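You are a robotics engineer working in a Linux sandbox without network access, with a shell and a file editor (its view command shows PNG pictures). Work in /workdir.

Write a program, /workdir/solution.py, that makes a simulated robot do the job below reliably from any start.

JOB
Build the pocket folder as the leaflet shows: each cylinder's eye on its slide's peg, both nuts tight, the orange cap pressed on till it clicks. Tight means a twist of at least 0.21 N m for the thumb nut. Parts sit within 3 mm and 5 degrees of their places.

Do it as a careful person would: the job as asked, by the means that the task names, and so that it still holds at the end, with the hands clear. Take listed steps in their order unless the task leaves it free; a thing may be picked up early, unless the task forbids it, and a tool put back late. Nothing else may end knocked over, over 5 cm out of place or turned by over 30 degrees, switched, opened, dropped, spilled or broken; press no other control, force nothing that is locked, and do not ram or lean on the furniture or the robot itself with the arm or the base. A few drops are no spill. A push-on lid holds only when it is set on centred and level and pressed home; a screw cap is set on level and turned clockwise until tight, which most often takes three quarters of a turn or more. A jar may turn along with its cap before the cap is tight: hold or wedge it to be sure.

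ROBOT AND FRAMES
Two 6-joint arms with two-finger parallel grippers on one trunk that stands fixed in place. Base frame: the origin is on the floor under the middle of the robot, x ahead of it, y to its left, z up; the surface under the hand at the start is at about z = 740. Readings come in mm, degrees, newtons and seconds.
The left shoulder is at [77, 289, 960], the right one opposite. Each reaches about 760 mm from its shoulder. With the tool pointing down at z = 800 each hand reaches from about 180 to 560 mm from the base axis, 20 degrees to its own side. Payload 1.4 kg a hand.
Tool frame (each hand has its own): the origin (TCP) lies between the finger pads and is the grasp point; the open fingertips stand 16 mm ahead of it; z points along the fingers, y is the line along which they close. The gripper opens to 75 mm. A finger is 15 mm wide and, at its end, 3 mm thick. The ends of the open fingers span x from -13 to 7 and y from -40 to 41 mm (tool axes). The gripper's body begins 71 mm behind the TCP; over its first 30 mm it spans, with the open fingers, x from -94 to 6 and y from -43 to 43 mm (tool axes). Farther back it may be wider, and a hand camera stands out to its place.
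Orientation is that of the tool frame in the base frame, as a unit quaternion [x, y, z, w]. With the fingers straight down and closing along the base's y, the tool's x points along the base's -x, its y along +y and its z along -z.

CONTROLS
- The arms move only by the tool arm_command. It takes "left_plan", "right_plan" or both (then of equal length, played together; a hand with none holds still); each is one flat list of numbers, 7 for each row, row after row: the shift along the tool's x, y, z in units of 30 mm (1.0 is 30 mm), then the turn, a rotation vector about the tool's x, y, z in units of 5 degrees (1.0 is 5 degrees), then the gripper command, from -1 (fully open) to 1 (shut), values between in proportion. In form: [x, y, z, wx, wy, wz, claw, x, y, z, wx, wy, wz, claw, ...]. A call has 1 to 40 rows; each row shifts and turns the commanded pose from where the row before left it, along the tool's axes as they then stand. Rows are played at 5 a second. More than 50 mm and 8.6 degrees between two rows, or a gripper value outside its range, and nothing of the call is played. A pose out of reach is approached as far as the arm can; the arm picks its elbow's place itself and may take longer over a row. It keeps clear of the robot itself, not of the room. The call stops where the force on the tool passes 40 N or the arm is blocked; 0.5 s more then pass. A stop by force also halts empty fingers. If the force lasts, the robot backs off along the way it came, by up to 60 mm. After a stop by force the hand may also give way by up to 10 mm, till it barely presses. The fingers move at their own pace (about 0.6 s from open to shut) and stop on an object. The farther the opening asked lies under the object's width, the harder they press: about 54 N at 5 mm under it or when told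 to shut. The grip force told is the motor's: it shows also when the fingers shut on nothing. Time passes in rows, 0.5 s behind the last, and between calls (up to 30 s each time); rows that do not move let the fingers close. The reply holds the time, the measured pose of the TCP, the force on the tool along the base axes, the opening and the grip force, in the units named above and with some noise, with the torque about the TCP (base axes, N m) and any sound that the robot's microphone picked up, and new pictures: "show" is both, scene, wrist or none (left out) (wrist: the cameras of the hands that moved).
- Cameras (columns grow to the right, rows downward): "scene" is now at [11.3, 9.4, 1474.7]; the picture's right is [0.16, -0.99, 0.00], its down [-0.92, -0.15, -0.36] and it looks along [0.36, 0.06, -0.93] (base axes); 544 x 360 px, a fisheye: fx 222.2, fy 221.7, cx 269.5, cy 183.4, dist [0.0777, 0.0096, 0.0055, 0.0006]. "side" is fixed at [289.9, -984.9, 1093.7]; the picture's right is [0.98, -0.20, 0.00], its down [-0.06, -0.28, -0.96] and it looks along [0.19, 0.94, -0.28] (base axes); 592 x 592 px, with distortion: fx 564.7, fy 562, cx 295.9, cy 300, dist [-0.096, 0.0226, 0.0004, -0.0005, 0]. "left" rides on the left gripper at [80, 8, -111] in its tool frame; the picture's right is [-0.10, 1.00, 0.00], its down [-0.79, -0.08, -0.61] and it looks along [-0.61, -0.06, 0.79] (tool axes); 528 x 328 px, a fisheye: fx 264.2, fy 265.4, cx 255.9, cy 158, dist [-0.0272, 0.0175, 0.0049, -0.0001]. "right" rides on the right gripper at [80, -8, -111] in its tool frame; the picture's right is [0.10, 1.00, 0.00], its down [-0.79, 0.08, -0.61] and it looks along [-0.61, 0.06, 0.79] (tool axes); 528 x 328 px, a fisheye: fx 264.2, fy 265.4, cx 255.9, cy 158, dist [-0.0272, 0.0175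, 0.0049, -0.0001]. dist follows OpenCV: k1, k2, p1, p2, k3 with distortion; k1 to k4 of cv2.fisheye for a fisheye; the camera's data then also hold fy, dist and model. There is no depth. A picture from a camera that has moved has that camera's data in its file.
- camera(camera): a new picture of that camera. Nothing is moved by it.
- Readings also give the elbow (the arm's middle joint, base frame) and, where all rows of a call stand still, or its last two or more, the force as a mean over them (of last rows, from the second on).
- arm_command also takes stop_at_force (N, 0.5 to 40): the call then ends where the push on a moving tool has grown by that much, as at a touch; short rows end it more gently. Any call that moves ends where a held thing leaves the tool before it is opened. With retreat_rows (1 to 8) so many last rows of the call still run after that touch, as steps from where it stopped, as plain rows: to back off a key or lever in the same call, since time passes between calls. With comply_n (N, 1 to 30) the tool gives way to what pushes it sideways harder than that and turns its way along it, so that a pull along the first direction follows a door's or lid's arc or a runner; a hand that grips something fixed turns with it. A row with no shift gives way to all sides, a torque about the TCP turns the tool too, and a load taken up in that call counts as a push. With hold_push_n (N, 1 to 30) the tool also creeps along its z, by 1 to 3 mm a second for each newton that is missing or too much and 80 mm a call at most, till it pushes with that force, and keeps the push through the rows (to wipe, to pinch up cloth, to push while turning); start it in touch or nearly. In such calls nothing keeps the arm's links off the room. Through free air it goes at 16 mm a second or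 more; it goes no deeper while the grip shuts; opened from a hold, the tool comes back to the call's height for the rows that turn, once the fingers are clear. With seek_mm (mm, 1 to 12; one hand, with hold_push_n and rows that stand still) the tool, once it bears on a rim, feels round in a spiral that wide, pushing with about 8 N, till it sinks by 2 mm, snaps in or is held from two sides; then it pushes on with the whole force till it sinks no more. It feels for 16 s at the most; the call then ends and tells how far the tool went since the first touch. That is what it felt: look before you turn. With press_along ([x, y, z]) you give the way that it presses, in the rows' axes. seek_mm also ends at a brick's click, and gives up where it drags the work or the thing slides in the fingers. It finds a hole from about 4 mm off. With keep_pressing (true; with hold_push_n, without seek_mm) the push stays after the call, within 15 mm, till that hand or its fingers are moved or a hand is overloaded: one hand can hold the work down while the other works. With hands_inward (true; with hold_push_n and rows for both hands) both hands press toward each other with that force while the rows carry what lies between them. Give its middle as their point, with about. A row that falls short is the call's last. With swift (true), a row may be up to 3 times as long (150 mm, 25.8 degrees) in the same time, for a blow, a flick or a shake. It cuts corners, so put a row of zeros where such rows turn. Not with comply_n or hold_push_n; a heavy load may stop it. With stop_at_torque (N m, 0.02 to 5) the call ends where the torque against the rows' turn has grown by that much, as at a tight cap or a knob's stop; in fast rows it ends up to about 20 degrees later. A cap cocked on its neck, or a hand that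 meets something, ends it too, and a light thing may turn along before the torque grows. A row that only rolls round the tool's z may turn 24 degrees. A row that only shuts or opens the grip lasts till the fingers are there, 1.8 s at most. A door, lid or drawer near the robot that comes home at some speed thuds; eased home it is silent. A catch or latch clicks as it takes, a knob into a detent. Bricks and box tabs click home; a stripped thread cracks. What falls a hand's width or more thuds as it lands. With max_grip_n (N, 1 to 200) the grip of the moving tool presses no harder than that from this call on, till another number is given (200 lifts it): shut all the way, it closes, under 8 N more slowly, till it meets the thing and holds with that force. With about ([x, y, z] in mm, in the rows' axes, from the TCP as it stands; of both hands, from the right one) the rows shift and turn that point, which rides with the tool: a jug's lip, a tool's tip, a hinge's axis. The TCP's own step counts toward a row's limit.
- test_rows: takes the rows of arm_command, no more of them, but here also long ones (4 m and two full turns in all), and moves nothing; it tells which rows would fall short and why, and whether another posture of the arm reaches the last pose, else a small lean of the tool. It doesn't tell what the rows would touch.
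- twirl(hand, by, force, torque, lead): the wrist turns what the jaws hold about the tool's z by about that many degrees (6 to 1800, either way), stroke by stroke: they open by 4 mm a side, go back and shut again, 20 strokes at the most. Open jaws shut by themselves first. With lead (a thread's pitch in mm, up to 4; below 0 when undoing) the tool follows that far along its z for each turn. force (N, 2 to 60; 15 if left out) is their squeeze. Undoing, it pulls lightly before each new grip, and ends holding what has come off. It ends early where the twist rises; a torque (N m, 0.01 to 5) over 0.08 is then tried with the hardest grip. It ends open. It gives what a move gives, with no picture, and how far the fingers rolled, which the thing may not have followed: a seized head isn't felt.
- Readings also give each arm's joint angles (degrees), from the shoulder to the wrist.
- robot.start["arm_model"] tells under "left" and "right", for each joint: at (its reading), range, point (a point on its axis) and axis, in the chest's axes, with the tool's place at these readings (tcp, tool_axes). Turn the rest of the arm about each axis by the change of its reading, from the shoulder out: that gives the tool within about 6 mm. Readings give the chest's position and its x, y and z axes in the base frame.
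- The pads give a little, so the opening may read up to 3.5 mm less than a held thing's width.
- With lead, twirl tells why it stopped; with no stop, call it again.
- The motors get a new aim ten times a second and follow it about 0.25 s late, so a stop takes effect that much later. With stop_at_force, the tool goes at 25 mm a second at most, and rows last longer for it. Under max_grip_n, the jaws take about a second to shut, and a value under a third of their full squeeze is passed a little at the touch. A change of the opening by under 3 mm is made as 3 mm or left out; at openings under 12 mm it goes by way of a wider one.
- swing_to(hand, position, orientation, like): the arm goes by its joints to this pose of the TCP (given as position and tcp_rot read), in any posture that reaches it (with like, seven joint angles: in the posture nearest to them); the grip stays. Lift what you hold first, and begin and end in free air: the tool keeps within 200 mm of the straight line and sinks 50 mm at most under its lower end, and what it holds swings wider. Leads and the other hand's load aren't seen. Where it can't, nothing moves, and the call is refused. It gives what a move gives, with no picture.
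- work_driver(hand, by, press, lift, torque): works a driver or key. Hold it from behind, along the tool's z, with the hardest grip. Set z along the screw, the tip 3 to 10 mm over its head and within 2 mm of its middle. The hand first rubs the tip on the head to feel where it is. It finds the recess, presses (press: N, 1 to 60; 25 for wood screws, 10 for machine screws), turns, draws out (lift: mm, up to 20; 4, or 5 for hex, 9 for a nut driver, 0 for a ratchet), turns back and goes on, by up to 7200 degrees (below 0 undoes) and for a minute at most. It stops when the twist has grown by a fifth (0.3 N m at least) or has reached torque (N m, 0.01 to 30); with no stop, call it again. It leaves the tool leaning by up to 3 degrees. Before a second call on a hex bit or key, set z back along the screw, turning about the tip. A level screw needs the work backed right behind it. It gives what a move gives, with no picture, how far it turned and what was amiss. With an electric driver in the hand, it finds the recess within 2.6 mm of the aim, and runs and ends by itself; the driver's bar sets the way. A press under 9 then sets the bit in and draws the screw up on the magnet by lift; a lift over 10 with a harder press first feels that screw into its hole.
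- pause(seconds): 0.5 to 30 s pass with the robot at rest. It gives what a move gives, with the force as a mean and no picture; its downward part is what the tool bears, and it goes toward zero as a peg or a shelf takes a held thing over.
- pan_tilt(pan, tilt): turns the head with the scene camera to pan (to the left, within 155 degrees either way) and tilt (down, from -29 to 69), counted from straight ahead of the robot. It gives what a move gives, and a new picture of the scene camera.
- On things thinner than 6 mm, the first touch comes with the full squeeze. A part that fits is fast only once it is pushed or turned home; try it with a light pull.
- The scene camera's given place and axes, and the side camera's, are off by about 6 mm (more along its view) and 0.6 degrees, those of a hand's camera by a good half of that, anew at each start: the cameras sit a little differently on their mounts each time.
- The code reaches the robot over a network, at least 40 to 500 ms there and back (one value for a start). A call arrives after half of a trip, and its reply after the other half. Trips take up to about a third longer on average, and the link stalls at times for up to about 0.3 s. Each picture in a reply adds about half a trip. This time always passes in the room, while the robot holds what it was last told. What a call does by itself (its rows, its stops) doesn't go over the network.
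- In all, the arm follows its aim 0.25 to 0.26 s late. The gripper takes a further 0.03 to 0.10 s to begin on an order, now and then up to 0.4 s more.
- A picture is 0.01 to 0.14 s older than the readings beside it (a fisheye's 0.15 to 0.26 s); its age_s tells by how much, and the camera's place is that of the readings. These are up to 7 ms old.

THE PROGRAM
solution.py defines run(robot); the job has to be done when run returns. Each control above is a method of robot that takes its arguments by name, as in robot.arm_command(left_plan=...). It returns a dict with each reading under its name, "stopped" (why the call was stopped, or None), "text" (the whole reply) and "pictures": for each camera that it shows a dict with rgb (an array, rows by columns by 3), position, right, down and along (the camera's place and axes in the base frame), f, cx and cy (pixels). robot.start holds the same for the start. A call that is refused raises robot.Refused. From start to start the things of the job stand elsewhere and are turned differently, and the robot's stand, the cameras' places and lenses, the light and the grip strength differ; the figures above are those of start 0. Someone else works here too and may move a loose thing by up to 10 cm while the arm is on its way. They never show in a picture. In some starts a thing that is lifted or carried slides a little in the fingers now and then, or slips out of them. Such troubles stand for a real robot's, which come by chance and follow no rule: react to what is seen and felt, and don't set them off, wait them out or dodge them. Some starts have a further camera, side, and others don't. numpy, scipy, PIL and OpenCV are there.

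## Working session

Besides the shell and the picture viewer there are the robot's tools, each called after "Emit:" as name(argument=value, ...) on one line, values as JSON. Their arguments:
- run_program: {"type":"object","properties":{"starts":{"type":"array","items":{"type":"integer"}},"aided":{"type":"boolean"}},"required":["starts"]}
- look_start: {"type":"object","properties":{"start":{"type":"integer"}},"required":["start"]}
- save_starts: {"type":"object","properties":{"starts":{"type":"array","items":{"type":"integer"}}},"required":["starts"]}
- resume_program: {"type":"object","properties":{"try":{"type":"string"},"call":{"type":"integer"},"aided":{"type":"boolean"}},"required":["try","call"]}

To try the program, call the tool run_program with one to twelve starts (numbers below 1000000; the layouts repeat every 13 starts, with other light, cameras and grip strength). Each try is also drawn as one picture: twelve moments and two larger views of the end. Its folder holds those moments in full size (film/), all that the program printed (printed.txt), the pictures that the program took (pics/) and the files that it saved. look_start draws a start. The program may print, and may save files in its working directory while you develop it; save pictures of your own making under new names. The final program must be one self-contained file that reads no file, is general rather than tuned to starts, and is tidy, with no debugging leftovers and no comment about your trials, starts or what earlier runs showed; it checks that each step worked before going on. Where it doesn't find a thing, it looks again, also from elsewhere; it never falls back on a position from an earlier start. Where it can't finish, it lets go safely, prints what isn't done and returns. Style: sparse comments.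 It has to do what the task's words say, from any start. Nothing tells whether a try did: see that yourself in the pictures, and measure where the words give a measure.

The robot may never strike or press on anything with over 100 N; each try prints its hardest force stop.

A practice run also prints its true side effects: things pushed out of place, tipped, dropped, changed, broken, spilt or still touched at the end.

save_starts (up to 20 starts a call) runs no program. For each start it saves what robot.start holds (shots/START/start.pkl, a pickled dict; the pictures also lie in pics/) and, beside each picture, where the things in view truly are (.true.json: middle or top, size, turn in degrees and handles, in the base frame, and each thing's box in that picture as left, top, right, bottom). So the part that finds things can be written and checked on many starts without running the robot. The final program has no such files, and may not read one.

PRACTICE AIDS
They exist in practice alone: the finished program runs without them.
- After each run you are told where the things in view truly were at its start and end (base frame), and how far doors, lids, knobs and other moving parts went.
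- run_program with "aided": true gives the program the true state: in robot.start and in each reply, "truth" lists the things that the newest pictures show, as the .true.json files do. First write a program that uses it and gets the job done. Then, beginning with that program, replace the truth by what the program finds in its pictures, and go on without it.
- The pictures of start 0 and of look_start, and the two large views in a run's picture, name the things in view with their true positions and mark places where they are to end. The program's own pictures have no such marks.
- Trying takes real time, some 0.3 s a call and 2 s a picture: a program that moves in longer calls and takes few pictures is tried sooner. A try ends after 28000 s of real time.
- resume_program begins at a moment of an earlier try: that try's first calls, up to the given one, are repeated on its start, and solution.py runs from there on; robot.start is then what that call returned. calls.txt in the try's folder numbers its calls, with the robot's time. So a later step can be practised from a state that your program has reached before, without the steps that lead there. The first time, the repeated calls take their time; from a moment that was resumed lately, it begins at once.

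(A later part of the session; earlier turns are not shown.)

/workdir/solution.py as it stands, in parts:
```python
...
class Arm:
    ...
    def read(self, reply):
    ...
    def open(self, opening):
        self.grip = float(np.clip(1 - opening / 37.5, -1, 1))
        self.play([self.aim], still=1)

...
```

```bash
cd /workdir; sed -n 341,700p src/g_job.py; cat src/h_run.py dev/full.py dev/sum.py
```

```text
        arm.rise(max(30, DECK + 52 - part.bottom) if part.propped else 30)

    def check_hold(self, arm):
        """Finds the part between the fingers, where it may have slid."""
        if arm.gripping:
            for scale in 0.5, 3, 9:
                before = arm.hold
                view = self.look(arm, {arm.held: arm.slip_doubt(scale)})
                if arm.held in view.shown and np.abs(untwist(inv(before) @ arm.hold)).max() < 2 * scale:
                    return
        raise Trouble("the %s slipped in the fingers" % arm.held.kind)

    def release(self, arm):
        part = arm.held
        part.pose, arm.held = arm.pose @ arm.hold, None
        scene = self.scene(part)
        arm.let_go(next((arm.width + gap for gap in (22, 15) if hand_room(arm, arm.pose, arm.width + gap, scene, (0, 15)) > 3), arm.width + 9))

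    def put_down(self, arm, pose):
        part = arm.held
        self.go(arm, shift(z=35) @ pose @ inv(arm.hold))
        self.look(arm, {part: arm.slip_doubt(4)})
        arm.hover(shift(z=15) @ pose @ inv(arm.hold))
        arm.glide(shift(z=-6) @ pose @ inv(arm.hold))
        self.release(arm)
        if part.askew or tilt(pose) > 5:
            self.forget(part, True)
        else:
            part.pose = planar(*part.pose[:2, 3], pose[2, 3], bearing(part.pose[:3, 0]))

    def recover(self):
        """Leaves the working hand empty and in free air after something went wrong."""
        arm = self.busy
        part = arm.held
        if arm.gripping:
            arm.relax()
            arm.rise(max(DECK + 55 - (arm.pose @ arm.hold)[2, 3], 5))
            part.pose = arm.pose @ arm.hold
            for grasp in inv(arm.hold), arm.grasp:
                (cost,), (lying,) = landings(part.kind, grasp[None])
                pose = free_spot(part, self.scene(part), (arm, grasp, arm.width), grounded(part.kind, lying))[1]
                if cost < np.inf and pose is not None:
                    arm.hold = inv(grasp)
                    return self.put_down(arm, pose)
        if part:
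            part.pose, arm.held = arm.pose @ arm.hold, None
            self.forget(part, True)
        arm.let_go(arm.opening + (12 if arm.grip == 1 else 0))

    # ------------------------------------------------------------ fitting

    def line_up(self, arm, pose, pins):
        """Hovers with the held part about to land on the pose, as a picture confirms."""
        for attempt in range(5):
            arm.poise(pose @ inv(arm.hold), 9, carry(arm.hold, pins), 0.45)
            self.check_hold(arm)
            dbg(' lined', round(arm.landing_miss(pose @ inv(arm.hold), carry(arm.hold, pins)), 2), untwist(inv(pose) @ arm.held.pose))  #D
            if arm.landing_miss(pose @ inv(arm.hold), carry(arm.hold, pins)) < 0.7 + 0.1 * attempt:
                return

    def sound(self, arm, seat, entry):
        """Settles how far from the camera a round part is, as it bears either on top of its pin or round it."""
        eye, place = carry(inv(seat), np.array([(arm.pose @ arm.mount)[:3, 3], arm.held.pose[:3, 3]]))
        ray = unit(place - eye)
        to_axis, to_top = -(place[:2] @ ray[:2]) / (ray[:2] @ ray[:2]), (entry - place[2]) / ray[2]
        depth = to_axis if place[2] + to_axis * ray[2] < entry - 5 and place[2] < entry - 2.5 else to_top
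        dbg(' sound', place, round(to_axis, 1), round(to_top, 1), 'in' if depth == to_axis else 'top')  #D
        if abs(depth) < 7:
            arm.hold = inv(arm.pose) @ shift(*seat[:3, :3] @ ray * depth) @ arm.held.pose

    def insert(self, arm, seat):
        """Lowers the held part over its pins, and aims anew while it stands on them."""
        part = arm.held
        _, entry, pins = STEPS[part.kind]
        pins = np.c_[pins, np.zeros(len(pins))]
        rest, sliding = REST.get(part.kind, 0), "slide" in part.kind
        # A slide's blade is aimed clear of the rails' ends; if it lands on the template, it is pushed back off that.
        mouth = seat @ shift(-1.3 * sliding, 0, entry)

        def misses():
            return carry(arm.pose @ arm.hold, pins) - carry(seat, pins)

        def height():
            return misses()[:, 2].mean()

        def sink():
            last = np.inf
            while rest + 1 < height() < last - 3:
                last = height()
                dbg(' sink', untwist(inv(seat) @ arm.pose @ arm.hold))  #D
                arm.glide(shift(z=max(last - 12, rest - 2)) @ seat @ inv(arm.hold))

        self.go(arm, shift(z=entry + 28) @ seat @ inv(arm.hold))
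        arm.arrive(arm.reachable(shift(z=entry + 16) @ seat @ inv(arm.hold)), 0.9)
        self.check_hold(arm)
        for offset in SEARCH:
            if hand_room(arm, seat @ inv(arm.hold), arm.width + 4, self.scene(part)) < 0.1:
                raise Trouble("the %s sits badly in the fingers" % part.kind)
            offset = offset * np.exp(1j * np.radians(bearing(seat[:3, 1] if sliding else arm.pose[:3, :3] @ SIGHT)))
            self.line_up(arm, shift(offset.real, offset.imag) @ mouth, pins)
            if arm.dip(height() - max(entry - 6, rest - 1)):
                sink()
            for shake in 3, 4, 5, None:
                arm.press(5)
                self.check_hold(arm)
                dbg(' touch', np.round(offset, 1), untwist(inv(seat) @ part.pose), arm.reply[arm.name + '_contact_force'])  #D
                if part.kind in ROUND:
                    self.sound(arm, seat, entry)
                top, off, short = misses()[:, 2].max(), norm(misses()[:, :2], axis=1).max(), -misses().mean(0) @ seat[:3, 0]
                if shake and sliding and short > (0.9 if top < 2 else 0.3):
                    arm.glide(shift(*seat[:3, 0] * (short + 1)) @ arm.pose, seat[:3, 0] * (2 * shake - 3) - UP * 2)
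                elif shake and not sliding and rest + 2.5 < top < entry - 3 and off < 2:
                    arm.wiggle(3, shake)
                    sink()
                else:
                    break
            if top < rest + 3.2 and off < 3:
                return
            arm.relax()
            arm.rise(entry + 8 - height())
        raise Trouble("the %s would not go on" % part.kind)

    def snap_on(self, arm):
        """Presses the held cap home."""
        for force in range(9, 34, 4):
            arm.press(force)
            dbg(' press', force, arm.reply[arm.name + '_contact_force'])  #D
            if arm.clicked:
                break
        for share in 0.5, 0.1:
            arm.press(force * share)

    # ------------------------------------------------------------ nuts

    def plan_stroke(self, nut):
        """The arm and the tool poses, in the nut's frame, of a long and easy clockwise stroke."""
        options = []
        for arm in self.arms:
            out = bearing(outward(arm, nut.middle)) - bearing(nut.pose[:3, 0])
            for lean in range(15, 46, 5):
                for half in range(32, 89, 8):
                    stroke = pinch(0, 0, 4, out + np.arange(half, -half - 1, -8), lean)
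                    options.append((arm, stroke, 320 / half + (lean / 20) ** 2 + reach_cost(arm, nut.pose @ stroke, 0, 36).max() / 2))

        def room(i):
            return max(room_cost(options[i][0], T, NUT_OPENING, self.scene(nut), 1) for T in nut.pose @ options[i][1][::2]) / 4

        _, best = cheapest(np.array([cost for *_, cost in options]), room)
        if not best:
            raise Trouble("a nut cannot be turned where it is")
        dbg('STROKE', options[best[0]][0].name, len(options[best[0]][1]) * 8 - 8, tilt(options[best[0]][1][0] @ FLIP))  #D
        return options[best[0]][:2]

    def nut_height(self, arm, nut):
        self.look(arm, {nut: sigmas(0, 0, 2, 0, 0, 0)})
        return (nut.pose - nut.seat)[2, 3]

    def straddle(self, arm, nut, grasp):
        self.go(arm, shift(z=30) @ nut.pose @ grasp, NUT_OPENING)
        self.nut_height(arm, nut)
        for attempt in range(4):
            arm.hover(shift(z=18) @ nut.pose @ grasp)
            arm.glide(nut.pose @ grasp)
            self.nut_height(arm, nut)
            dbg(' straddle', untwist(inv(nut.pose @ grasp) @ arm.pose))  #D
            if norm((arm.pose - nut.pose @ grasp)[:3, 3]) < 3 + attempt / 2:
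                return
            arm.rise(20)
        raise Trouble("the fingers would not settle round a nut")

    def run_down(self, arm, nut, stroke):
        """Turns the nut with a light grip, stroke by stroke, till it resists; returns the twist read in free strokes."""
        trim, heights, twists = np.zeros(6), [], [0.1]
        while len(heights) < 8 or heights[-1] < heights[-8] - 0.5:
            path = arm.reachable(nut.pose @ stroke)
            arm.grip = 1.0
            try:
                arm.play([arm.aim] + arm.aims(path[1:], -UP * 2), 1.4, max_grip_n=20, stop_at_torque=0.2)
            except Trouble:
                dbg(' stopped', arm.reply[arm.name + '_ft_torque'], truth(arm.reply, 'nut'))  #D
                break
            twists.append(arm.torque[2])
            dbg(' turned', arm.reply[arm.name + '_ft_torque'], arm.opening, untwist(inv(nut.pose @ stroke[-1]) @ arm.pose).round(1), truth(arm.reply, 'nut'))  #D
            if not heights:
                self.look(arm)
            arm.grip = 1 - NUT_OPENING / 37.5
            back = np.array(arm.aims(path[-2::-1])) + trim * np.linspace(0, 1, len(path) - 1)[:, None]
            arm.play([arm.aim] + list(back), 1.4)
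            trim += 0.6 * np.clip(path[0] - arm.q, -1, 1)
            heights.append(self.nut_height(arm, nut))
            dbg(' back', round(heights[-1], 1), untwist(inv(nut.pose @ stroke[0]) @ arm.pose).round(1))  #D
            if norm((arm.pose - nut.pose @ stroke[0])[:3, 3]) > 5.5:
                arm.rise(20)
                self.straddle(arm, nut, stroke[0])
        return np.clip(np.median(twists), 0.05, 0.25)

    def twist_tight(self, arm, nut, friction):
        """Turns the nut on in small steps with a firm grip; returns the twist that it bore."""
        arm.relax()
        arm.shut()
        start, twists, borne = arm.pose, [0.0], 0.0
        for angle in np.arange(2, 45, 1.5):
            arm.play([arm.idle(arm.joints_for(nut.pose @ turn(2, -angle) @ inv(nut.pose) @ start, arm.slack))], still=2)
            dbg(' twist', angle, arm.torque, (arm.aim - arm.q).round(1), truth(arm.reply, 'nut'))  #D
            twists.append(arm.torque[2] - friction)
            borne = max(borne, min(twists[-2:]))
            if borne > 0.37:
                break
        return borne if abs(arm.opening - 26.5) < 3 else 0.0

    def tighten(self, nut):
        nut.pose = shift(z=np.clip((nut.pose - nut.seat)[2, 3], 0, REST["nut"] + 1)) @ nut.seat
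        arm, stroke = self.plan_stroke(nut)
        self.straddle(arm, nut, stroke[0])
        friction = self.run_down(arm, nut, stroke)
        arm.let_go(NUT_OPENING)
        if self.nut_height(arm, nut) < 1.5:
            self.straddle(arm, nut, stroke[len(stroke) // 2 - 3])
            borne = self.twist_tight(arm, nut, friction)
            arm.let_go(NUT_OPENING)
            if self.nut_height(arm, nut) < 1.5 and borne > 0.3:
                print("Nut tight at about %.2f N m." % borne)
                self.tight += 1
                return True
        raise Trouble("a nut is not yet tight")

    # ------------------------------------------------------------ the steps

    def seat_for(self, kind, seat):
        """The seat in the base frame; a cylinder's is shared out between its post and the peg of its slide."""
        seat = self.plate.pose @ seat
        if kind == "cylinder":
            pegs = [carry(inv(seat) @ p.pose, np.array([[SLIDE_PEG, 0, 0]]))[0] for p in self.parts if "slide" in p.kind]
            x, y, _ = np.clip(min((peg - [CYLINDER_EYE, 0, 0] for peg in pegs), key=norm), -1.2, 1.2)
            seat = seat @ planar(CYLINDER_HOLE + x / 3, 0, 0, np.degrees(y / (CYLINDER_EYE - CYLINDER_HOLE))) @ shift(-CYLINDER_HOLE)
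        return seat

    def advance(self, kind):
        """Brings a part of the kind a step nearer to a free seat, or onto it."""
        seats = self.todo[kind]
        if not self.loose(kind) or self.missing([kind]) and kind in self.last_seen:
            self.search(kind)
        goals = np.vstack([variants(kind, self.seat_for(kind, seat)) for seat in seats])
        plans = [self.plan(part, goals) + (part,) for part in sorted(self.loose(kind), key=lambda p: -p.quality)[:len(seats)]]
        cost, hand, goal, direct, part = min(plans, key=lambda plan: plan[0] - 100 * (level_at(self.plate, plan[-1].middle) == DECK))
        if not hand:
            drag = plan_drag(self.arms, part, self.scene(part))
            return self.drag_nearer(part, *drag) if drag else self.clear_way(part, [self.plate.pose @ seat for seat in seats])
        arm, grasp, width = hand
        dbg('PLAN', kind, part.middle, round(cost, 1), arm.name, direct, tilt(grasp @ FLIP).round(), width, arm.joints_for(part.pose @ grasp).round(), arm.joints_for(goal @ grasp).round())  #D
        if not self.pick(part, *hand):
            return
        if not direct:
            return self.put_down(arm, goal)
        arm.clicked = False
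        try:
            self.insert(arm, goal)
            if kind == "cap":
                self.snap_on(arm)
        except Trouble:
            if arm.gripping or norm((arm.pose @ arm.hold - goal)[:2, 3]) > 8:
                raise
        self.release(arm)
        self.confirm(arm, part, goal)
        del seats[int(np.argmin([norm((self.plate.pose @ seat - goal)[:3, 3]) for seat in seats]))]
        return True

    def confirm(self, arm, part, seat):
        """Checks by a picture that the part was left on its seat."""
        expected = part.pose = shift(z=REST["nut"] if part.kind == "nut" else 0) @ seat
        doubts = [sigmas(0.4, 0.4, 2, 0.5, 0.5, 0)] if part.kind in ROUND else [sigmas(k, k, k, k, k, k) for k in (1.2, 4)]
        shown = any(part in self.look(arm, {part: doubt}).shown for doubt in doubts)
        miss = untwist(inv(expected) @ part.pose)
        dbg('SEATED', part.kind, shown, arm.clicked or part.kind != 'cap', miss, truth(arm.reply, part.kind))  #D
        perched = "slide" in part.kind and miss[2] + miss[4] > 4.2
        if not shown or perched or norm(miss[:3]) > 2.9 or norm(miss[3:]) > 4.5 or part.kind == "cap" and not arm.clicked:
            part.propped = True
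            if not shown:
                self.forget(part, True)
            raise Trouble("the %s is not home" % part.kind)
        part.seat = seat

    def persist(self, step, *arguments):
        """Repeats a step till it is done, and recovers from what goes wrong in it."""
        failures = 0
        for attempt in range(25):
            try:
                if step(*arguments):
                    return
            except Trouble as trouble:
                print("Trying again: %s." % trouble)
                failures += 1
                self.recover()
                if failures > 6:
                    raise
        raise Trouble("a step made no headway")

    def build(self):
        self.find_fixture()
        self.survey(SURVEY)
        self.survey(FAR_SURVEY + SURVEY, 8, list(STEPS))
        self.carry_on()

    def carry_on(self):
        for kind, seats in self.todo.items():
            while seats:
                checkpoint(self, 'before', kind=kind)  #D
                if kind == STOP[0]: return  #D
                self.persist(self.advance, kind)
            for nut in [p for p in self.parts if p.kind == kind == "nut" and p.seat is not None]:
                checkpoint(self, 'tighten', kind=kind)  #D
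                self.persist(self.tighten, nut)

    def undone(self):
        return ["%d x %s" % (len(seats), kind) for kind, seats in self.todo.items() if seats] + ["tightening the nuts"] * (self.tight < 2)

    def withdraw(self):
        """Leaves the hands empty and clear of the work."""
        for attempt in range(3 if self.busy else 0):
            try:
                if self.busy.held or attempt:
                    self.recover()
                return self.go(self.busy, home(self.busy))
            except Trouble as trouble:
                print("While withdrawing: %s." % trouble)


def run(robot):
    job = Job(robot)
    try:
        job.build()
        print("The pocket folder is built.")
    except Trouble as trouble:
        print("Stopped: %s. Not done: %s." % (trouble, ", ".join(job.undone())))
    job.withdraw()
_run=run
def run(robot):
    REC[0]=Rec(robot)
    try: _run(REC[0])
    finally: save()
import sys,glob,re
for d in sorted(glob.glob(f'/workdir/runs/{sys.argv[1]}*')):
    print(d); row=None
    for l in open(d+'/dbg.txt'):
        l=l.replace('np.float64','')
        if l.startswith('PLAN'):
            if row: print('  ',row)
            m=re.match(r'PLAN (.*?) \[.*?\] (\S+) (\w)\w+ (\w+) (\S+) (\S+) \[.*?\] \[(.*)\]',l); row=f"{m[1]:12s}{m[3]} {'' if m[4]=='True' else '*'}lean{float(m[5]):.0f} w{m[6]} q[{' '.join(x.rstrip('.') for x in m[7].split())}] "
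        elif row is not None:
            if l.startswith(' down') and l.count('] ')==1: row+='d'
            elif l.startswith(' lined'): row+='l'
            elif l.startswith(' touch'): row+='T'
            elif l.startswith('SEATED'): row+=' ok' if 'True True' in l else ' NO'
            elif l.startswith('Trying'): row+=' !'+l[14:50].strip()
            elif l.startswith('DRAG'): row+=' DRAG'
            elif l.startswith(' gone'): row+=' gone'
            elif l.startswith('CHECKPOINT'): row+=' #%s %s'%(l.split()[1],l.split()[-1])
    print('  ',row)
```

```bash
cd /workdir/dev && ./mk.sh full.py; cat mk.sh; tail -5 ../solution.py; python3 -c "import ast;ast.parse(open('/workdir/solution.py').read())"; cp -r ../src ../dev/src_029; df -h /workdir | tail -1
```

```text
#!/bin/sh
cd /workdir && cat src/[a-y]_*.py dev/rec.py "$@" > solution.py && python3 -c "import ast;ast.parse(open('solution.py').read())"
def err(A,B): return np.r_[A[:3,3]-B[:3,3],untwist(A@inv(B))[3:]]
def truth(r,kind):
    at=[np.array(r[h+'_position']) for h in SIDE]
    return [(*map(int,t['centre']),int(t['yaw']),t['tilt']) for t in r.get('truth',[]) if KIND.get(t['name'])==kind and min(norm(a-t['centre']) for a in at)<90]
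def save(): pickle.dump((REC[0].log,VIEWS,TIMES),open('log.pkl','wb'))
/dev/vda        252G  5.1G   77G   7% /cat: full.py: No such file or directory
```

```bash
cd /workdir && dev/mk.sh dev/full.py; tail -5 solution.py; cat dev/rec.py
```

```text
_run=run
def run(robot):
    REC[0]=Rec(robot)
    try: _run(REC[0])
    finally: save()
import pickle, time, os, glob
np.set_printoptions(precision=2, suppress=True, linewidth=200)
class Rec:
    def __init__(s, robot, base=0): s.r=robot; s.start=robot.start; s.Refused=robot.Refused; s.log=[('start',{},robot.start)]; s.base=base; s.clock=0
    def __getattr__(s, n):
        if n.startswith('__'): raise AttributeError(n)
        def f(**k):
            t0=time.time(); r=getattr(s.r,n)(**k); TIMES.append((n,time.time()-t0,r.get('clock',0)-s.clock,time.time())); s.log.append((n,k,r)); s.clock=r.get('clock',s.clock)
            extra=[l for l in r.get('text','').split('\n') if l and not l.startswith(('left_','right_','chest','head','clock','truth')) and n not in('camera','pan_tilt')]
            if r.get('stopped') or any(w in l for l in extra for w in ('sound','heard','click','thud','short by')): dbg('  !!',s.base+len(s.log)-1,n,r.get('stopped'),[l[:120] for l in extra if 'joints allow' not in l and not l.startswith('stopped')])
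            return r
        return f
KIND={'pocket template':'template','long folding slide':'long slide','short folding slide':'short slide','air cylinder':'cylinder','bridge bar':'bar','spacer sleeve':'sleeve','thumb nut':'nut','size coding cap':'cap'}
VIEWS=[]; REC=[None]; STOP=[None]; TIMES=[]
_print=print
def dbg(*a):
    with open('dbg.txt','a') as f: _print(*a,file=f)
def print(*a):
    dbg(*a); _print(*a)
def logview(job,arm,v,guess,before):
    R=REC[0]
    VIEWS.append(dict(i=len(R.log)-1,h=arm.name,pose=v.pose,guess=guess,free=np.packbits(v.free),things=[(t.kind,t.pose,v.support.get(t)) for t in job.scene()]))
    dbg(f'   look {len(VIEWS)-1} #{R.base+len(R.log)-1} {R.clock:.0f}s',arm.name[0],untwist(inv(guess)@v.pose).round(1),*[f'{t.kind[:3]}{"" if t in v.shown or t is job.plate else "?"}:{a:.2f}/{b:.0f}' for t,(a,b) in v.support.items() if b>0],
          *[untwist(inv(inv(guess)@b)@inv(v.pose)@t.pose).round(1) for t,b in before.items() if t is arm.held])
def checkpoint(job,name,**k):
    R=REC[0]; n=R.base+len(R.log)-1
    job.robot=None
    for a in job.arms: a.robot=None; a.reply={x:y for x,y in a.reply.items() if x!='pictures'}
    def th(t): return t and dict(vars(t),shape=None)
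    things=job.scene()
    ref=lambda t: things.index(t) if t in things else None
    D=dict(things=[th(t) for t in things],job={x:y for x,y in vars(job).items() if x not in('arms','plate','leaflet','parts','busy')},busy=job.busy and job.busy.name,
           arms=[dict(vars(a),held=ref(a.held)) for a in job.arms],name=name,k=k,clock=R.clock)
    pickle.dump(D,open(f'cp_{n}.pkl','wb')); dbg(f'CHECKPOINT {n} {name} {k.get("kind")} {R.clock:.0f}s')
    job.robot=R
    for a in job.arms: a.robot=R
def restore(path,robot):
    D=pickle.load(open(path,'rb')); R=REC[0]=Rec(robot,int(path.split('_')[-1][:-4])); job=Job(R); things=[]
    for d in D['things']:
        t=Thing(d['kind'],d['pose']); vars(t).update({x:y for x,y in d.items() if x!='shape'}); things.append(t)
    vars(job).update(D['job']); job.robot=R
    job.plate,job.leaflet,job.parts=things[0],things[1],things[2:]
    for a,d in zip(job.arms,D['arms']):
        vars(a).update(d); a.robot=R; a.held=None if d['held'] is None else things[d['held']]
    job.busy={a.name:a for a in job.arms}.get(D['busy'])
    return job,D['k']
def err(A,B): return np.r_[A[:3,3]-B[:3,3],untwist(A@inv(B))[3:]]
def truth(r,kind):
    at=[np.array(r[h+'_position']) for h in SIDE]
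    return [(*map(int,t['centre']),int(t['yaw']),t['tilt']) for t in r.get('truth',[]) if KIND.get(t['name'])==kind and min(norm(a-t['centre']) for a in at)<90]
def save(): pickle.dump((REC[0].log,VIEWS,TIMES),open('log.pkl','wb'))
```

Emit:
run_program(starts=[5,10,11,12], aided=true)

```text
start 5: the program ran to its end; ended at 1777 s after 863 calls; force stops 0; side effects: none; picture: runs/029_start5/film.png
truly, at the start (base frame, mm): pocket template middle [274.0, 105.0, 750.0], turned -93.0 degrees; long folding slide middle [487.0, 532.0, 752.0], turned -173.0 degrees; air cylinder middle [799.0, -232.0, 757.0], turned 46.0 degrees; long folding slide middle [732.0, 554.0, 752.0], turned -20.0 degrees; air cylinder middle [543.0, -314.0, 757.0], turned -129.0 degrees; short folding slide middle [484.0, 399.0, 752.0], turned -162.0 degrees; air cylinder middle [509.0, -144.0, 757.0], turned -51.0 degrees; short folding slide middle [606.0, 485.0, 752.0], turned -149.0 degrees; air cylinder middle [640.0, -200.0, 757.0], turned 59.0 degrees; bridge bar middle [373.0, -410.0, 745.0], turned -46.0 degrees; spacer sleeve middle [708.0, -214.0, 751.0], turned 164.0 degrees; spacer sleeve middle [373.0, 58.0, 751.0], turned -124.0 degrees; thumb nut middle [359.0, -19.0, 747.0], turned 65.0 degrees; thumb nut middle [395.0, -170.0, 747.0], turned 128.0 degrees; size coding cap middle [694.0, -284.0, 752.0], turned 31.0 degrees
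truly, at the end (base frame, mm): pocket template middle [506.0, 80.0, 762.0], turned -90.0 degrees; long folding slide middle [491.0, 171.0, 764.0], turned 90.0 degrees; air cylinder middle [628.0, 15.0, 769.0], turned -25.0 degrees; long folding slide middle [491.0, -11.0, 764.0], turned -89.0 degrees; air cylinder middle [491.0, -58.0, 769.0], turned -90.0 degrees; short folding slide middle [586.0, 124.0, 764.0], turned 25.0 degrees; air cylinder middle [628.0, 143.0, 769.0], turned 26.0 degrees; short folding slide middle [586.0, 36.0, 764.0], turned -26.0 degrees; air cylinder middle [491.0, 217.0, 769.0], turned 90.0 degrees; bridge bar middle [545.0, 79.0, 778.0], turned -90.0 degrees; spacer sleeve middle [545.0, -18.0, 763.0], turned 172.0 degrees; spacer sleeve middle [546.0, 178.0, 763.0], turned -125.0 degrees; thumb nut middle [545.0, 178.0, 791.0], turned -94.0 degrees; thumb nut middle [545.0, -18.0, 791.0], turned 78.0 degrees; size coding cap middle [443.0, -55.0, 764.0], turned -39.0 degrees
Nut tight at about 0.41 N m.
Nut tight at about 0.42 N m.
The pocket folder is built.

start 10: the program ran to its end; ended at 1827 s after 865 calls; force stops 0; side effects: none; picture: runs/029_start10/film.png
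truly, at the start (base frame, mm): pocket template middle [308.0, 208.0, 750.0], turned -167.0 degrees; long folding slide middle [482.0, 298.0, 752.0], turned -5.0 degrees; air cylinder middle [506.0, -268.0, 757.0], turned -106.0 degrees; long folding slide middle [713.0, 388.0, 752.0], turned 163.0 degrees; air cylinder middle [480.0, -362.0, 757.0], turned 148.0 degrees; short folding slide middle [508.0, 409.0, 752.0], turned -105.0 degrees; air cylinder middle [285.0, -118.0, 757.0], turned -80.0 degrees; short folding slide middle [349.0, 38.0, 752.0], turned 111.0 degrees; air cylinder middle [677.0, -259.0, 757.0], turned -180.0 degrees; bridge bar middle [521.0, -526.0, 745.0], turned -51.0 degrees; spacer sleeve middle [349.0, -347.0, 751.0], turned 37.0 degrees; spacer sleeve middle [331.0, -25.0, 751.0], turned 62.0 degrees; thumb nut middle [786.0, -234.0, 747.0], turned -145.0 degrees; thumb nut middle [581.0, -389.0, 747.0], turned 62.0 degrees; size coding cap middle [779.0, -296.0, 752.0], turned -67.0 degrees
truly, at the end (base frame, mm): pocket template middle [506.0, -20.0, 762.0], turned -90.0 degrees; long folding slide middle [491.0, 71.0, 764.0], turned 90.0 degrees; air cylinder middle [492.0, -158.0, 769.0], turned -90.0 degrees; long folding slide middle [491.0, -111.0, 764.0], turned -89.0 degrees; air cylinder middle [629.0, -84.0, 769.0], turned -25.0 degrees; short folding slide middle [585.0, -63.0, 764.0], turned -27.0 degrees; air cylinder middle [491.0, 118.0, 769.0], turned 90.0 degrees; short folding slide middle [585.0, 24.0, 764.0], turned 26.0 degrees; air cylinder middle [628.0, 45.0, 769.0], turned 25.0 degrees; bridge bar middle [544.0, -20.0, 778.0], turned 90.0 degrees; spacer sleeve middle [545.0, 78.0, 763.0], turned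 27.0 degrees; spacer sleeve middle [544.0, -118.0, 763.0], turned 53.0 degrees; thumb nut middle [545.0, 78.0, 791.0], turned -133.0 degrees; thumb nut middle [545.0, -118.0, 791.0], turned 102.0 degrees; size coding cap middle [443.0, -155.0, 764.0], turned -54.0 degrees
Nut tight at about 0.43 N m.
Nut tight at about 0.40 N m.
The pocket folder is built.

start 11: the program ran to its end; ended at 1734 s after 722 calls; force stops 0; side effects: none; picture: runs/029_start11/film.png
truly, at the start (base frame, mm): pocket template middle [312.0, 136.0, 750.0], turned -124.0 degrees; long folding slide middle [429.0, 387.0, 752.0], turned -178.0 degrees; air cylinder middle [592.0, -541.0, 757.0], turned -45.0 degrees; long folding slide middle [569.0, 372.0, 752.0], turned -140.0 degrees; air cylinder middle [477.0, 156.0, 757.0], turned 142.0 degrees; short folding slide middle [771.0, 203.0, 752.0], turned -175.0 degrees; air cylinder middle [442.0, -465.0, 757.0], turned -103.0 degrees; short folding slide middle [642.0, 234.0, 752.0], turned 99.0 degrees; air cylinder middle [610.0, -328.0, 757.0], turned -57.0 degrees; bridge bar middle [290.0, -489.0, 745.0], turned -104.0 degrees; spacer sleeve middle [329.0, -324.0, 751.0], turned -13.0 degrees; spacer sleeve middle [312.0, -208.0, 751.0], turned -43.0 degrees; thumb nut middle [651.0, -434.0, 747.0], turned 8.0 degrees; thumb nut middle [495.0, -329.0, 747.0], turned -61.0 degrees; size coding cap middle [560.0, -450.0, 752.0], turned -125.0 degrees
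truly, at the end (base frame, mm): pocket template middle [507.0, -70.0, 762.0], turned -90.0 degrees; long folding slide middle [491.0, 20.0, 764.0], turned 90.0 degrees; air cylinder middle [628.0, -5.0, 769.0], turned 26.0 degrees; long folding slide middle [491.0, -160.0, 764.0], turned -89.0 degrees; air cylinder middle [492.0, 67.0, 769.0], turned 90.0 degrees; short folding slide middle [585.0, -114.0, 764.0], turned -25.0 degrees; air cylinder middle [491.0, -207.0, 769.0], turned -90.0 degrees; short folding slide middle [585.0, -27.0, 764.0], turned 26.0 degrees; air cylinder middle [629.0, -134.0, 769.0], turned -25.0 degrees; bridge bar middle [545.0, -70.0, 778.0], turned -90.0 degrees; spacer sleeve middle [545.0, 29.0, 763.0], turned 6.0 degrees; spacer sleeve middle [545.0, -167.0, 763.0], turned 116.0 degrees; thumb nut middle [545.0, 28.0, 791.0], turned 17.0 degrees; thumb nut middle [545.0, -168.0, 791.0], turned 147.0 degrees; size coding cap middle [443.0, -205.0, 764.0], turned -106.0 degrees
Nut tight at about 0.39 N m.
Nut tight at about 0.39 N m.
The pocket folder is built.

start 12: the program ran to its end; ended at 1858 s after 867 calls; force stops 0; side effects: none; picture: runs/029_start12/film.png
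truly, at the start (base frame, mm): pocket template middle [301.0, 109.0, 750.0], turned -89.0 degrees; long folding slide middle [565.0, 325.0, 752.0], turned -37.0 degrees; air cylinder middle [362.0, -2.0, 757.0], turned 161.0 degrees; long folding slide middle [746.0, 391.0, 752.0], turned -105.0 degrees; air cylinder middle [270.0, -130.0, 757.0], turned 117.0 degrees; short folding slide middle [441.0, 404.0, 752.0], turned -171.0 degrees; air cylinder middle [587.0, -271.0, 757.0], turned -120.0 degrees; short folding slide middle [644.0, 190.0, 752.0], turned -19.0 degrees; air cylinder middle [363.0, -136.0, 757.0], turned -104.0 degrees; bridge bar middle [534.0, -423.0, 745.0], turned -3.0 degrees; spacer sleeve middle [611.0, -365.0, 751.0], turned 158.0 degrees; spacer sleeve middle [786.0, -264.0, 751.0], turned 125.0 degrees; thumb nut middle [323.0, -284.0, 747.0], turned 33.0 degrees; thumb nut middle [496.0, -248.0, 747.0], turned -122.0 degrees; size coding cap middle [570.0, -371.0, 752.0], turned 0.0 degrees
truly, at the end (base frame, mm): pocket template middle [507.0, -20.0, 762.0], turned -90.0 degrees; long folding slide middle [491.0, -111.0, 764.0], turned -90.0 degrees; air cylinder middle [491.0, -158.0, 769.0], turned -89.0 degrees; long folding slide middle [491.0, 70.0, 764.0], turned 90.0 degrees; air cylinder middle [491.0, 118.0, 769.0], turned 90.0 degrees; short folding slide middle [586.0, 24.0, 764.0], turned 26.0 degrees; air cylinder middle [628.0, -83.0, 769.0], turned -25.0 degrees; short folding slide middle [585.0, -64.0, 764.0], turned -25.0 degrees; air cylinder middle [629.0, 44.0, 769.0], turned 25.0 degrees; bridge bar middle [544.0, -19.0, 778.0], turned 90.0 degrees; spacer sleeve middle [545.0, -118.0, 763.0], turned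 160.0 degrees; spacer sleeve middle [546.0, 78.0, 763.0], turned 106.0 degrees; thumb nut middle [545.0, -118.0, 791.0], turned -159.0 degrees; thumb nut middle [545.0, 78.0, 791.0], turned -81.0 degrees; size coding cap middle [443.0, -155.0, 764.0], turned -159.0 degrees
Trying again: the fingers would not settle round a nut.
Nut tight at about 0.41 N m.
Trying again: the right arm fell short: out of reach.
Nut tight at about 0.40 N m.
The pocket folder is built.
```

```bash
cd /workdir; python3 dev/sum.py 029 | cut -c1-170
```

```text
/workdir/runs/029_start10
   template    l lean25 w15.0 q[38 61 59 40 105 35] dllT ok #65 121s
   long slide  l lean10 w42.3 q[27 60 61 50 94 26] dlT ok #94 172s
   long slide  l *lean50 w21.5 q[13 26 139 11 40 -85] d
   long slide  r lean5 w42.3 q[23 59 63 52 93 24] dlTT ok #138 259s
   short slide l lean35 w42.3 q[23 69 47 36 68 -35] dllllTT ok #179 334s
   short slide l *lean5 w42.3 q[12 31 119 30 95 81]  gone gone
   short slide l *lean30 w42.3 q[25 27 127 18 119 73] d
   short slide r lean35 w42.3 q[20 63 59 30 67 -37] dlTT ok #232 431s
   cylinder    r lean0 w29.6 q[23 52 76 50 91 -66] dlT ok #260 473s
   cylinder    l lean10 w29.6 q[20 53 73 58 99 110] dlT ok #285 524s
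   cylinder    r *lean0 w29.6 q[3 43 97 38 91 -95] d
   cylinder    r lean45 w29.6 q[28 69 50 29 126 46] dlTllT ok #349 638s
   cylinder    r *lean35 w29.6 q[4 56 73 59 125 108] d
   cylinder    r lean50 w29.6 q[33 68 55 5 97 7] dlTllT ok #411 753s
   sleeve      r lean10 w18.0 q[30 61 61 54 101 -99] dlTT ok #442 812s
   sleeve      r *lean0 w18.0 q[22 26 128 25 91 24] d
   sleeve      l lean25 w18.0 q[23 58 65 36 75 -35] 
   sleeve      l lean25 w18.0 q[22 58 65 36 75 -35] dllTT ok #500 934s
   bar         r lean35 w23.8 q[23 62 54 47 59 -61]  gone gonedlTT ok #530 992s
   nut         r lean15 w27.2 q[31 58 61 56 106 -97] dlT ok #560 1046s DRAG
   nut         r *lean55 w27.2 q[48 35 127 13 146 87] d
   nut         l lean25 w27.2 q[26 54 66 38 101 24] dlT ok #620 1170s #699 1411s #786 1676s DRAG
   cap         r *lean50 w19.6 q[4 39 122 -30 109 18] dd
   cap         r lean0 w19.6 q[28 41 98 40 91 -90] dllT ok
/workdir/runs/029_start11
   template    r lean10 w15.0 q[26 61 58 51 92 27] dlT ok #58 120s
   long slide  l lean15 w42.3 q[33 58 64 42 98 35] dlT ok #80 162s
   long slide  l *lean15 w42.3 q[40 31 119 14 97 32] d
   long slide  r lean0 w42.3 q[15 61 60 58 88 16] d gone
   long slide  r lean0 w42.3 q[15 61 60 58 88 16] dlTT ok #143 290s
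   short slide l lean35 w42.3 q[28 72 40 34 70 -28] dlTT ok #171 343s
   short slide l *lean55 w21.5 q[29 33 127 16 34 -87] dd
   short slide r lean30 w42.3 q[15 63 57 38 66 -44] dlTT ok #220 444s
   cylinder    r lean0 w29.6 q[3 46 88 44 88 94]  gonedlT ok #245 491s
   cylinder    l lean5 w29.6 q[30 58 63 53 85 -57] dlT ok #272 538s
   cylinder    r lean40 w29.6 q[20 67 53 29 115 39] dlT ok #300 594s
   cylinder    r lean45 w29.6 q[27 66 59 9 89 2] dlT ok #327 643s
   sleeve      r lean5 w18.0 q[22 60 64 55 94 -97] 
   sleeve      r lean5 w18.0 q[22 59 64 55 93 -97] dlT ok #356 714s
   sleeve      r *lean0 w18.0 q[19 27 126 26 88 20] 
   sleeve      r *lean0 w18.0 q[19 28 126 26 88 20] d
   sleeve      l lean25 w18.0 q[29 58 64 30 85 -7] ddlT ok #411 851s
   bar         r lean15 w23.8 q[16 61 59 53 73 107] dlT ok #437 903s
   nut         r lean5 w27.2 q[22 57 62 60 93 -98] dlT ok #461 960s
   nut         r *lean35 w27.2 q[35 32 121 23 122 84] d
   nut         l lean25 w27.2 q[31 57 60 36 98 22] dlT ok #509 1068s #583 1336s #688 1660s
   cap         r lean15 w19.6 q[27 42 100 38 103 -82] dlT ok
/workdir/runs/029_start12
   template    l *lean0 w15.0 q[26 26 130 23 92 79] d
   template    r lean15 w15.0 q[33 60 59 44 96 33] dlT ok #79 157s
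   long slide  l lean35 w42.3 q[50 71 41 41 118 48] dllTT ok #119 235s
   long slide  l *lean55 w42.3 q[5 67 60 57 147 100] d
   long slide  l lean10 w42.3 q[28 58 65 47 97 31] d gone
   long slide  l lean10 w42.3 q[28 58 65 47 96 31] d gone
   long slide  l lean10 w42.3 q[28 58 65 47 96 31] dlT ok #194 378s
   short slide l lean35 w42.3 q[24 66 52 32 70 -30] dlTT ok #222 428s
   short slide l *lean50 w21.5 q[10 28 137 -8 45 -58] d
   short slide r lean30 w42.3 q[20 64 54 35 67 -38] ddllTT ok #282 541s
   cylinder    r lean0 w29.6 q[22 51 78 47 88 -68] dlllT ok #324 621s
   cylinder    l lean5 w29.6 q[26 53 73 50 87 -61] dlT ok #354 677s
   cylinder    l lean50 w29.6 q[33 72 43 30 132 50] dlT ok #381 726s
   cylinder    r lean40 w39.7 q[13 69 48 32 57 -43] 
   cylinder    r lean40 w39.7 q[13 68 49 31 57 -43]  gonedlllT ok #431 824s
   sleeve      r lean25 w18.0 q[23 54 72 35 108 52] 
   sleeve      r lean25 w18.0 q[23 54 73 35 108 52] dllT ok #470 902s DRAG
   sleeve      r *lean50 w18.0 q[47 33 125 17 137 88] d
   sleeve      l lean20 w18.0 q[25 58 62 38 87 -10] ddlTT ok #543 1049s
   bar         r lean35 w23.8 q[22 60 58 43 56 -62] dllT ok #574 1106s
   nut         r lean10 w27.2 q[29 56 63 55 97 -100] dlT ok #597 1156s
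   nut         r *lean0 w27.2 q[22 36 110 30 88 54] d
   nut         l lean20 w27.2 q[26 56 60 42 97 19] dlT ok #639 1251s !the fingers would not settle round a #743 1526s !the right arm fell short: out of rea #839 1800s
   cap         r lean5 w19.6 q[28 46 89 44 92 -60] dlT ok
/workdir/runs/029_start5
   template    l *lean5 w15.0 q[48 30 123 32 93 -62] d
   template    l lean15 w15.0 q[26 59 62 48 95 25] dlT ok #73 133s
   long slide  l lean10 w42.3 q[15 54 74 46 92 14]  gone
   long slide  l lean5 w42.3 q[15 59 64 56 90 14] dlTT ok #105 186s DRAG DRAG
   long slide  l *lean55 w42.3 q[-10 49 107 -29 90 -1] dd
   long slide  l lean30 w42.3 q[39 58 68 33 107 34] dlTT ok #182 316s
   short slide l lean35 w42.3 q[13 64 57 38 63 -46] dlTT ok #211 366s
   short slide l *lean35 w21.5 q[-20 55 75 59 55 -103] d
   short slide l lean35 w21.5 q[26 62 62 24 89 -0] dlTT ok #258 452s
   cylinder    r lean10 w29.6 q[29 60 61 55 80 -62]  gonedlT ok #286 502s
   cylinder    l lean45 w29.6 q[21 66 58 25 120 36] dlT ok #314 556s
   cylinder    r *lean50 w29.6 q[28 32 127 25 39 -96] d
   cylinder    l lean0 w29.6 q[14 53 76 54 89 -76] dlT ok #359 646s DRAGd DRAG
   cylinder    r *lean55 w29.6 q[33 39 115 3 140 60] d
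   cylinder    l lean45 w29.6 q[26 70 51 17 90 -0]  gonedlT ok #451 821s
   sleeve      l lean15 w18.0 q[24 63 60 58 104 -97] dlTT ok #480 873s
   sleeve      r lean25 w18.0 q[30 62 56 37 89 -1] dlTT ok #510 929s
   bar         r *lean0 w23.8 q[51 40 103 37 89 -11] d
   bar         l lean15 w23.8 q[15 67 48 64 74 104] dlTTTTlllT ok #582 1065s
   nut         l lean15 w27.2 q[24 60 58 63 104 -97] dlT ok #605 1108s
   nut         r lean25 w27.2 q[30 61 53 41 89 -1] dlT ok #632 1159s #717 1417s #816 1689s
   cap         r *lean45 w19.6 q[13 47 95 21 132 65] d
   cap         r lean0 w19.6 q[36 60 62 59 89 -45] dlT ok
```

```bash
cd /workdir; grep -nE "STROKE|straddle|Trying|stopped|!!|Nut tight" runs/029_start12/dbg.txt | tail -60 | cut -c1-230
```

```text
480:STROKE left 128 25.000000000000004
483: straddle [-3.01 -3.42 -3.38  0.53 -0.28 -0.41]
485: straddle [-1.98 -1.21 -3.02  0.35 -0.24 -0.04]
487: straddle [-3.14 -2.15 -5.02  0.52 -0.36 -0.21]
489: straddle [-3.13 -2.81 -3.7   0.22 -0.18 -0.08]
490:Trying again: the fingers would not settle round a nut.
491:STROKE left 128 25.000000000000004
494: straddle [ 0.21 -0.66  1.66  0.   -0.06 -0.01]
544:  !! 716 arm_command stopped in row 17 (left hand): the torque grew by the amount asked; the commanded pose is now the measured one []
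545: stopped [0.0, 0.0, -0.28] [(545, 78, 791, -68, 0)]
549: straddle [-0.21  0.23 -0.01  0.08 -0.19  0.04]
562:Nut tight at about 0.41 N m.
564:STROKE right 176 14.999999999999996
567: straddle [-0.54  0.23 -2.81 -0.1  -0.14  0.21]
600:  !! 784 arm_command None ["right hand out of reach, approached as far as the arm can: row 1 (row 1: the arm can't take that pose from this posture;"]
601:Trying again: the right arm fell short: out of reach.
602:STROKE right 176 14.999999999999996
605: straddle [-1.96 -4.39 -7.45  0.87  0.07 -0.24]
607: straddle [-0.61 -1.47 -2.36  0.03 -0.12 -0.18]
612:  !! 805 arm_command stopped in row 7 (right hand): the torque grew by the amount asked; the commanded pose is now the measured one []
613: stopped [-0.04, 0.03, -0.29] [(545, -118, 791, -145, 0)]
617: straddle [-1.79 -2.2  -2.   -0.01 -0.21  0.12]
619: straddle [-1.   -0.2  -1.93  0.22 -0.49 -0.06]
633:Nut tight at about 0.40 N m.
652:  !! 860 arm_command None ['heard: snap']
```

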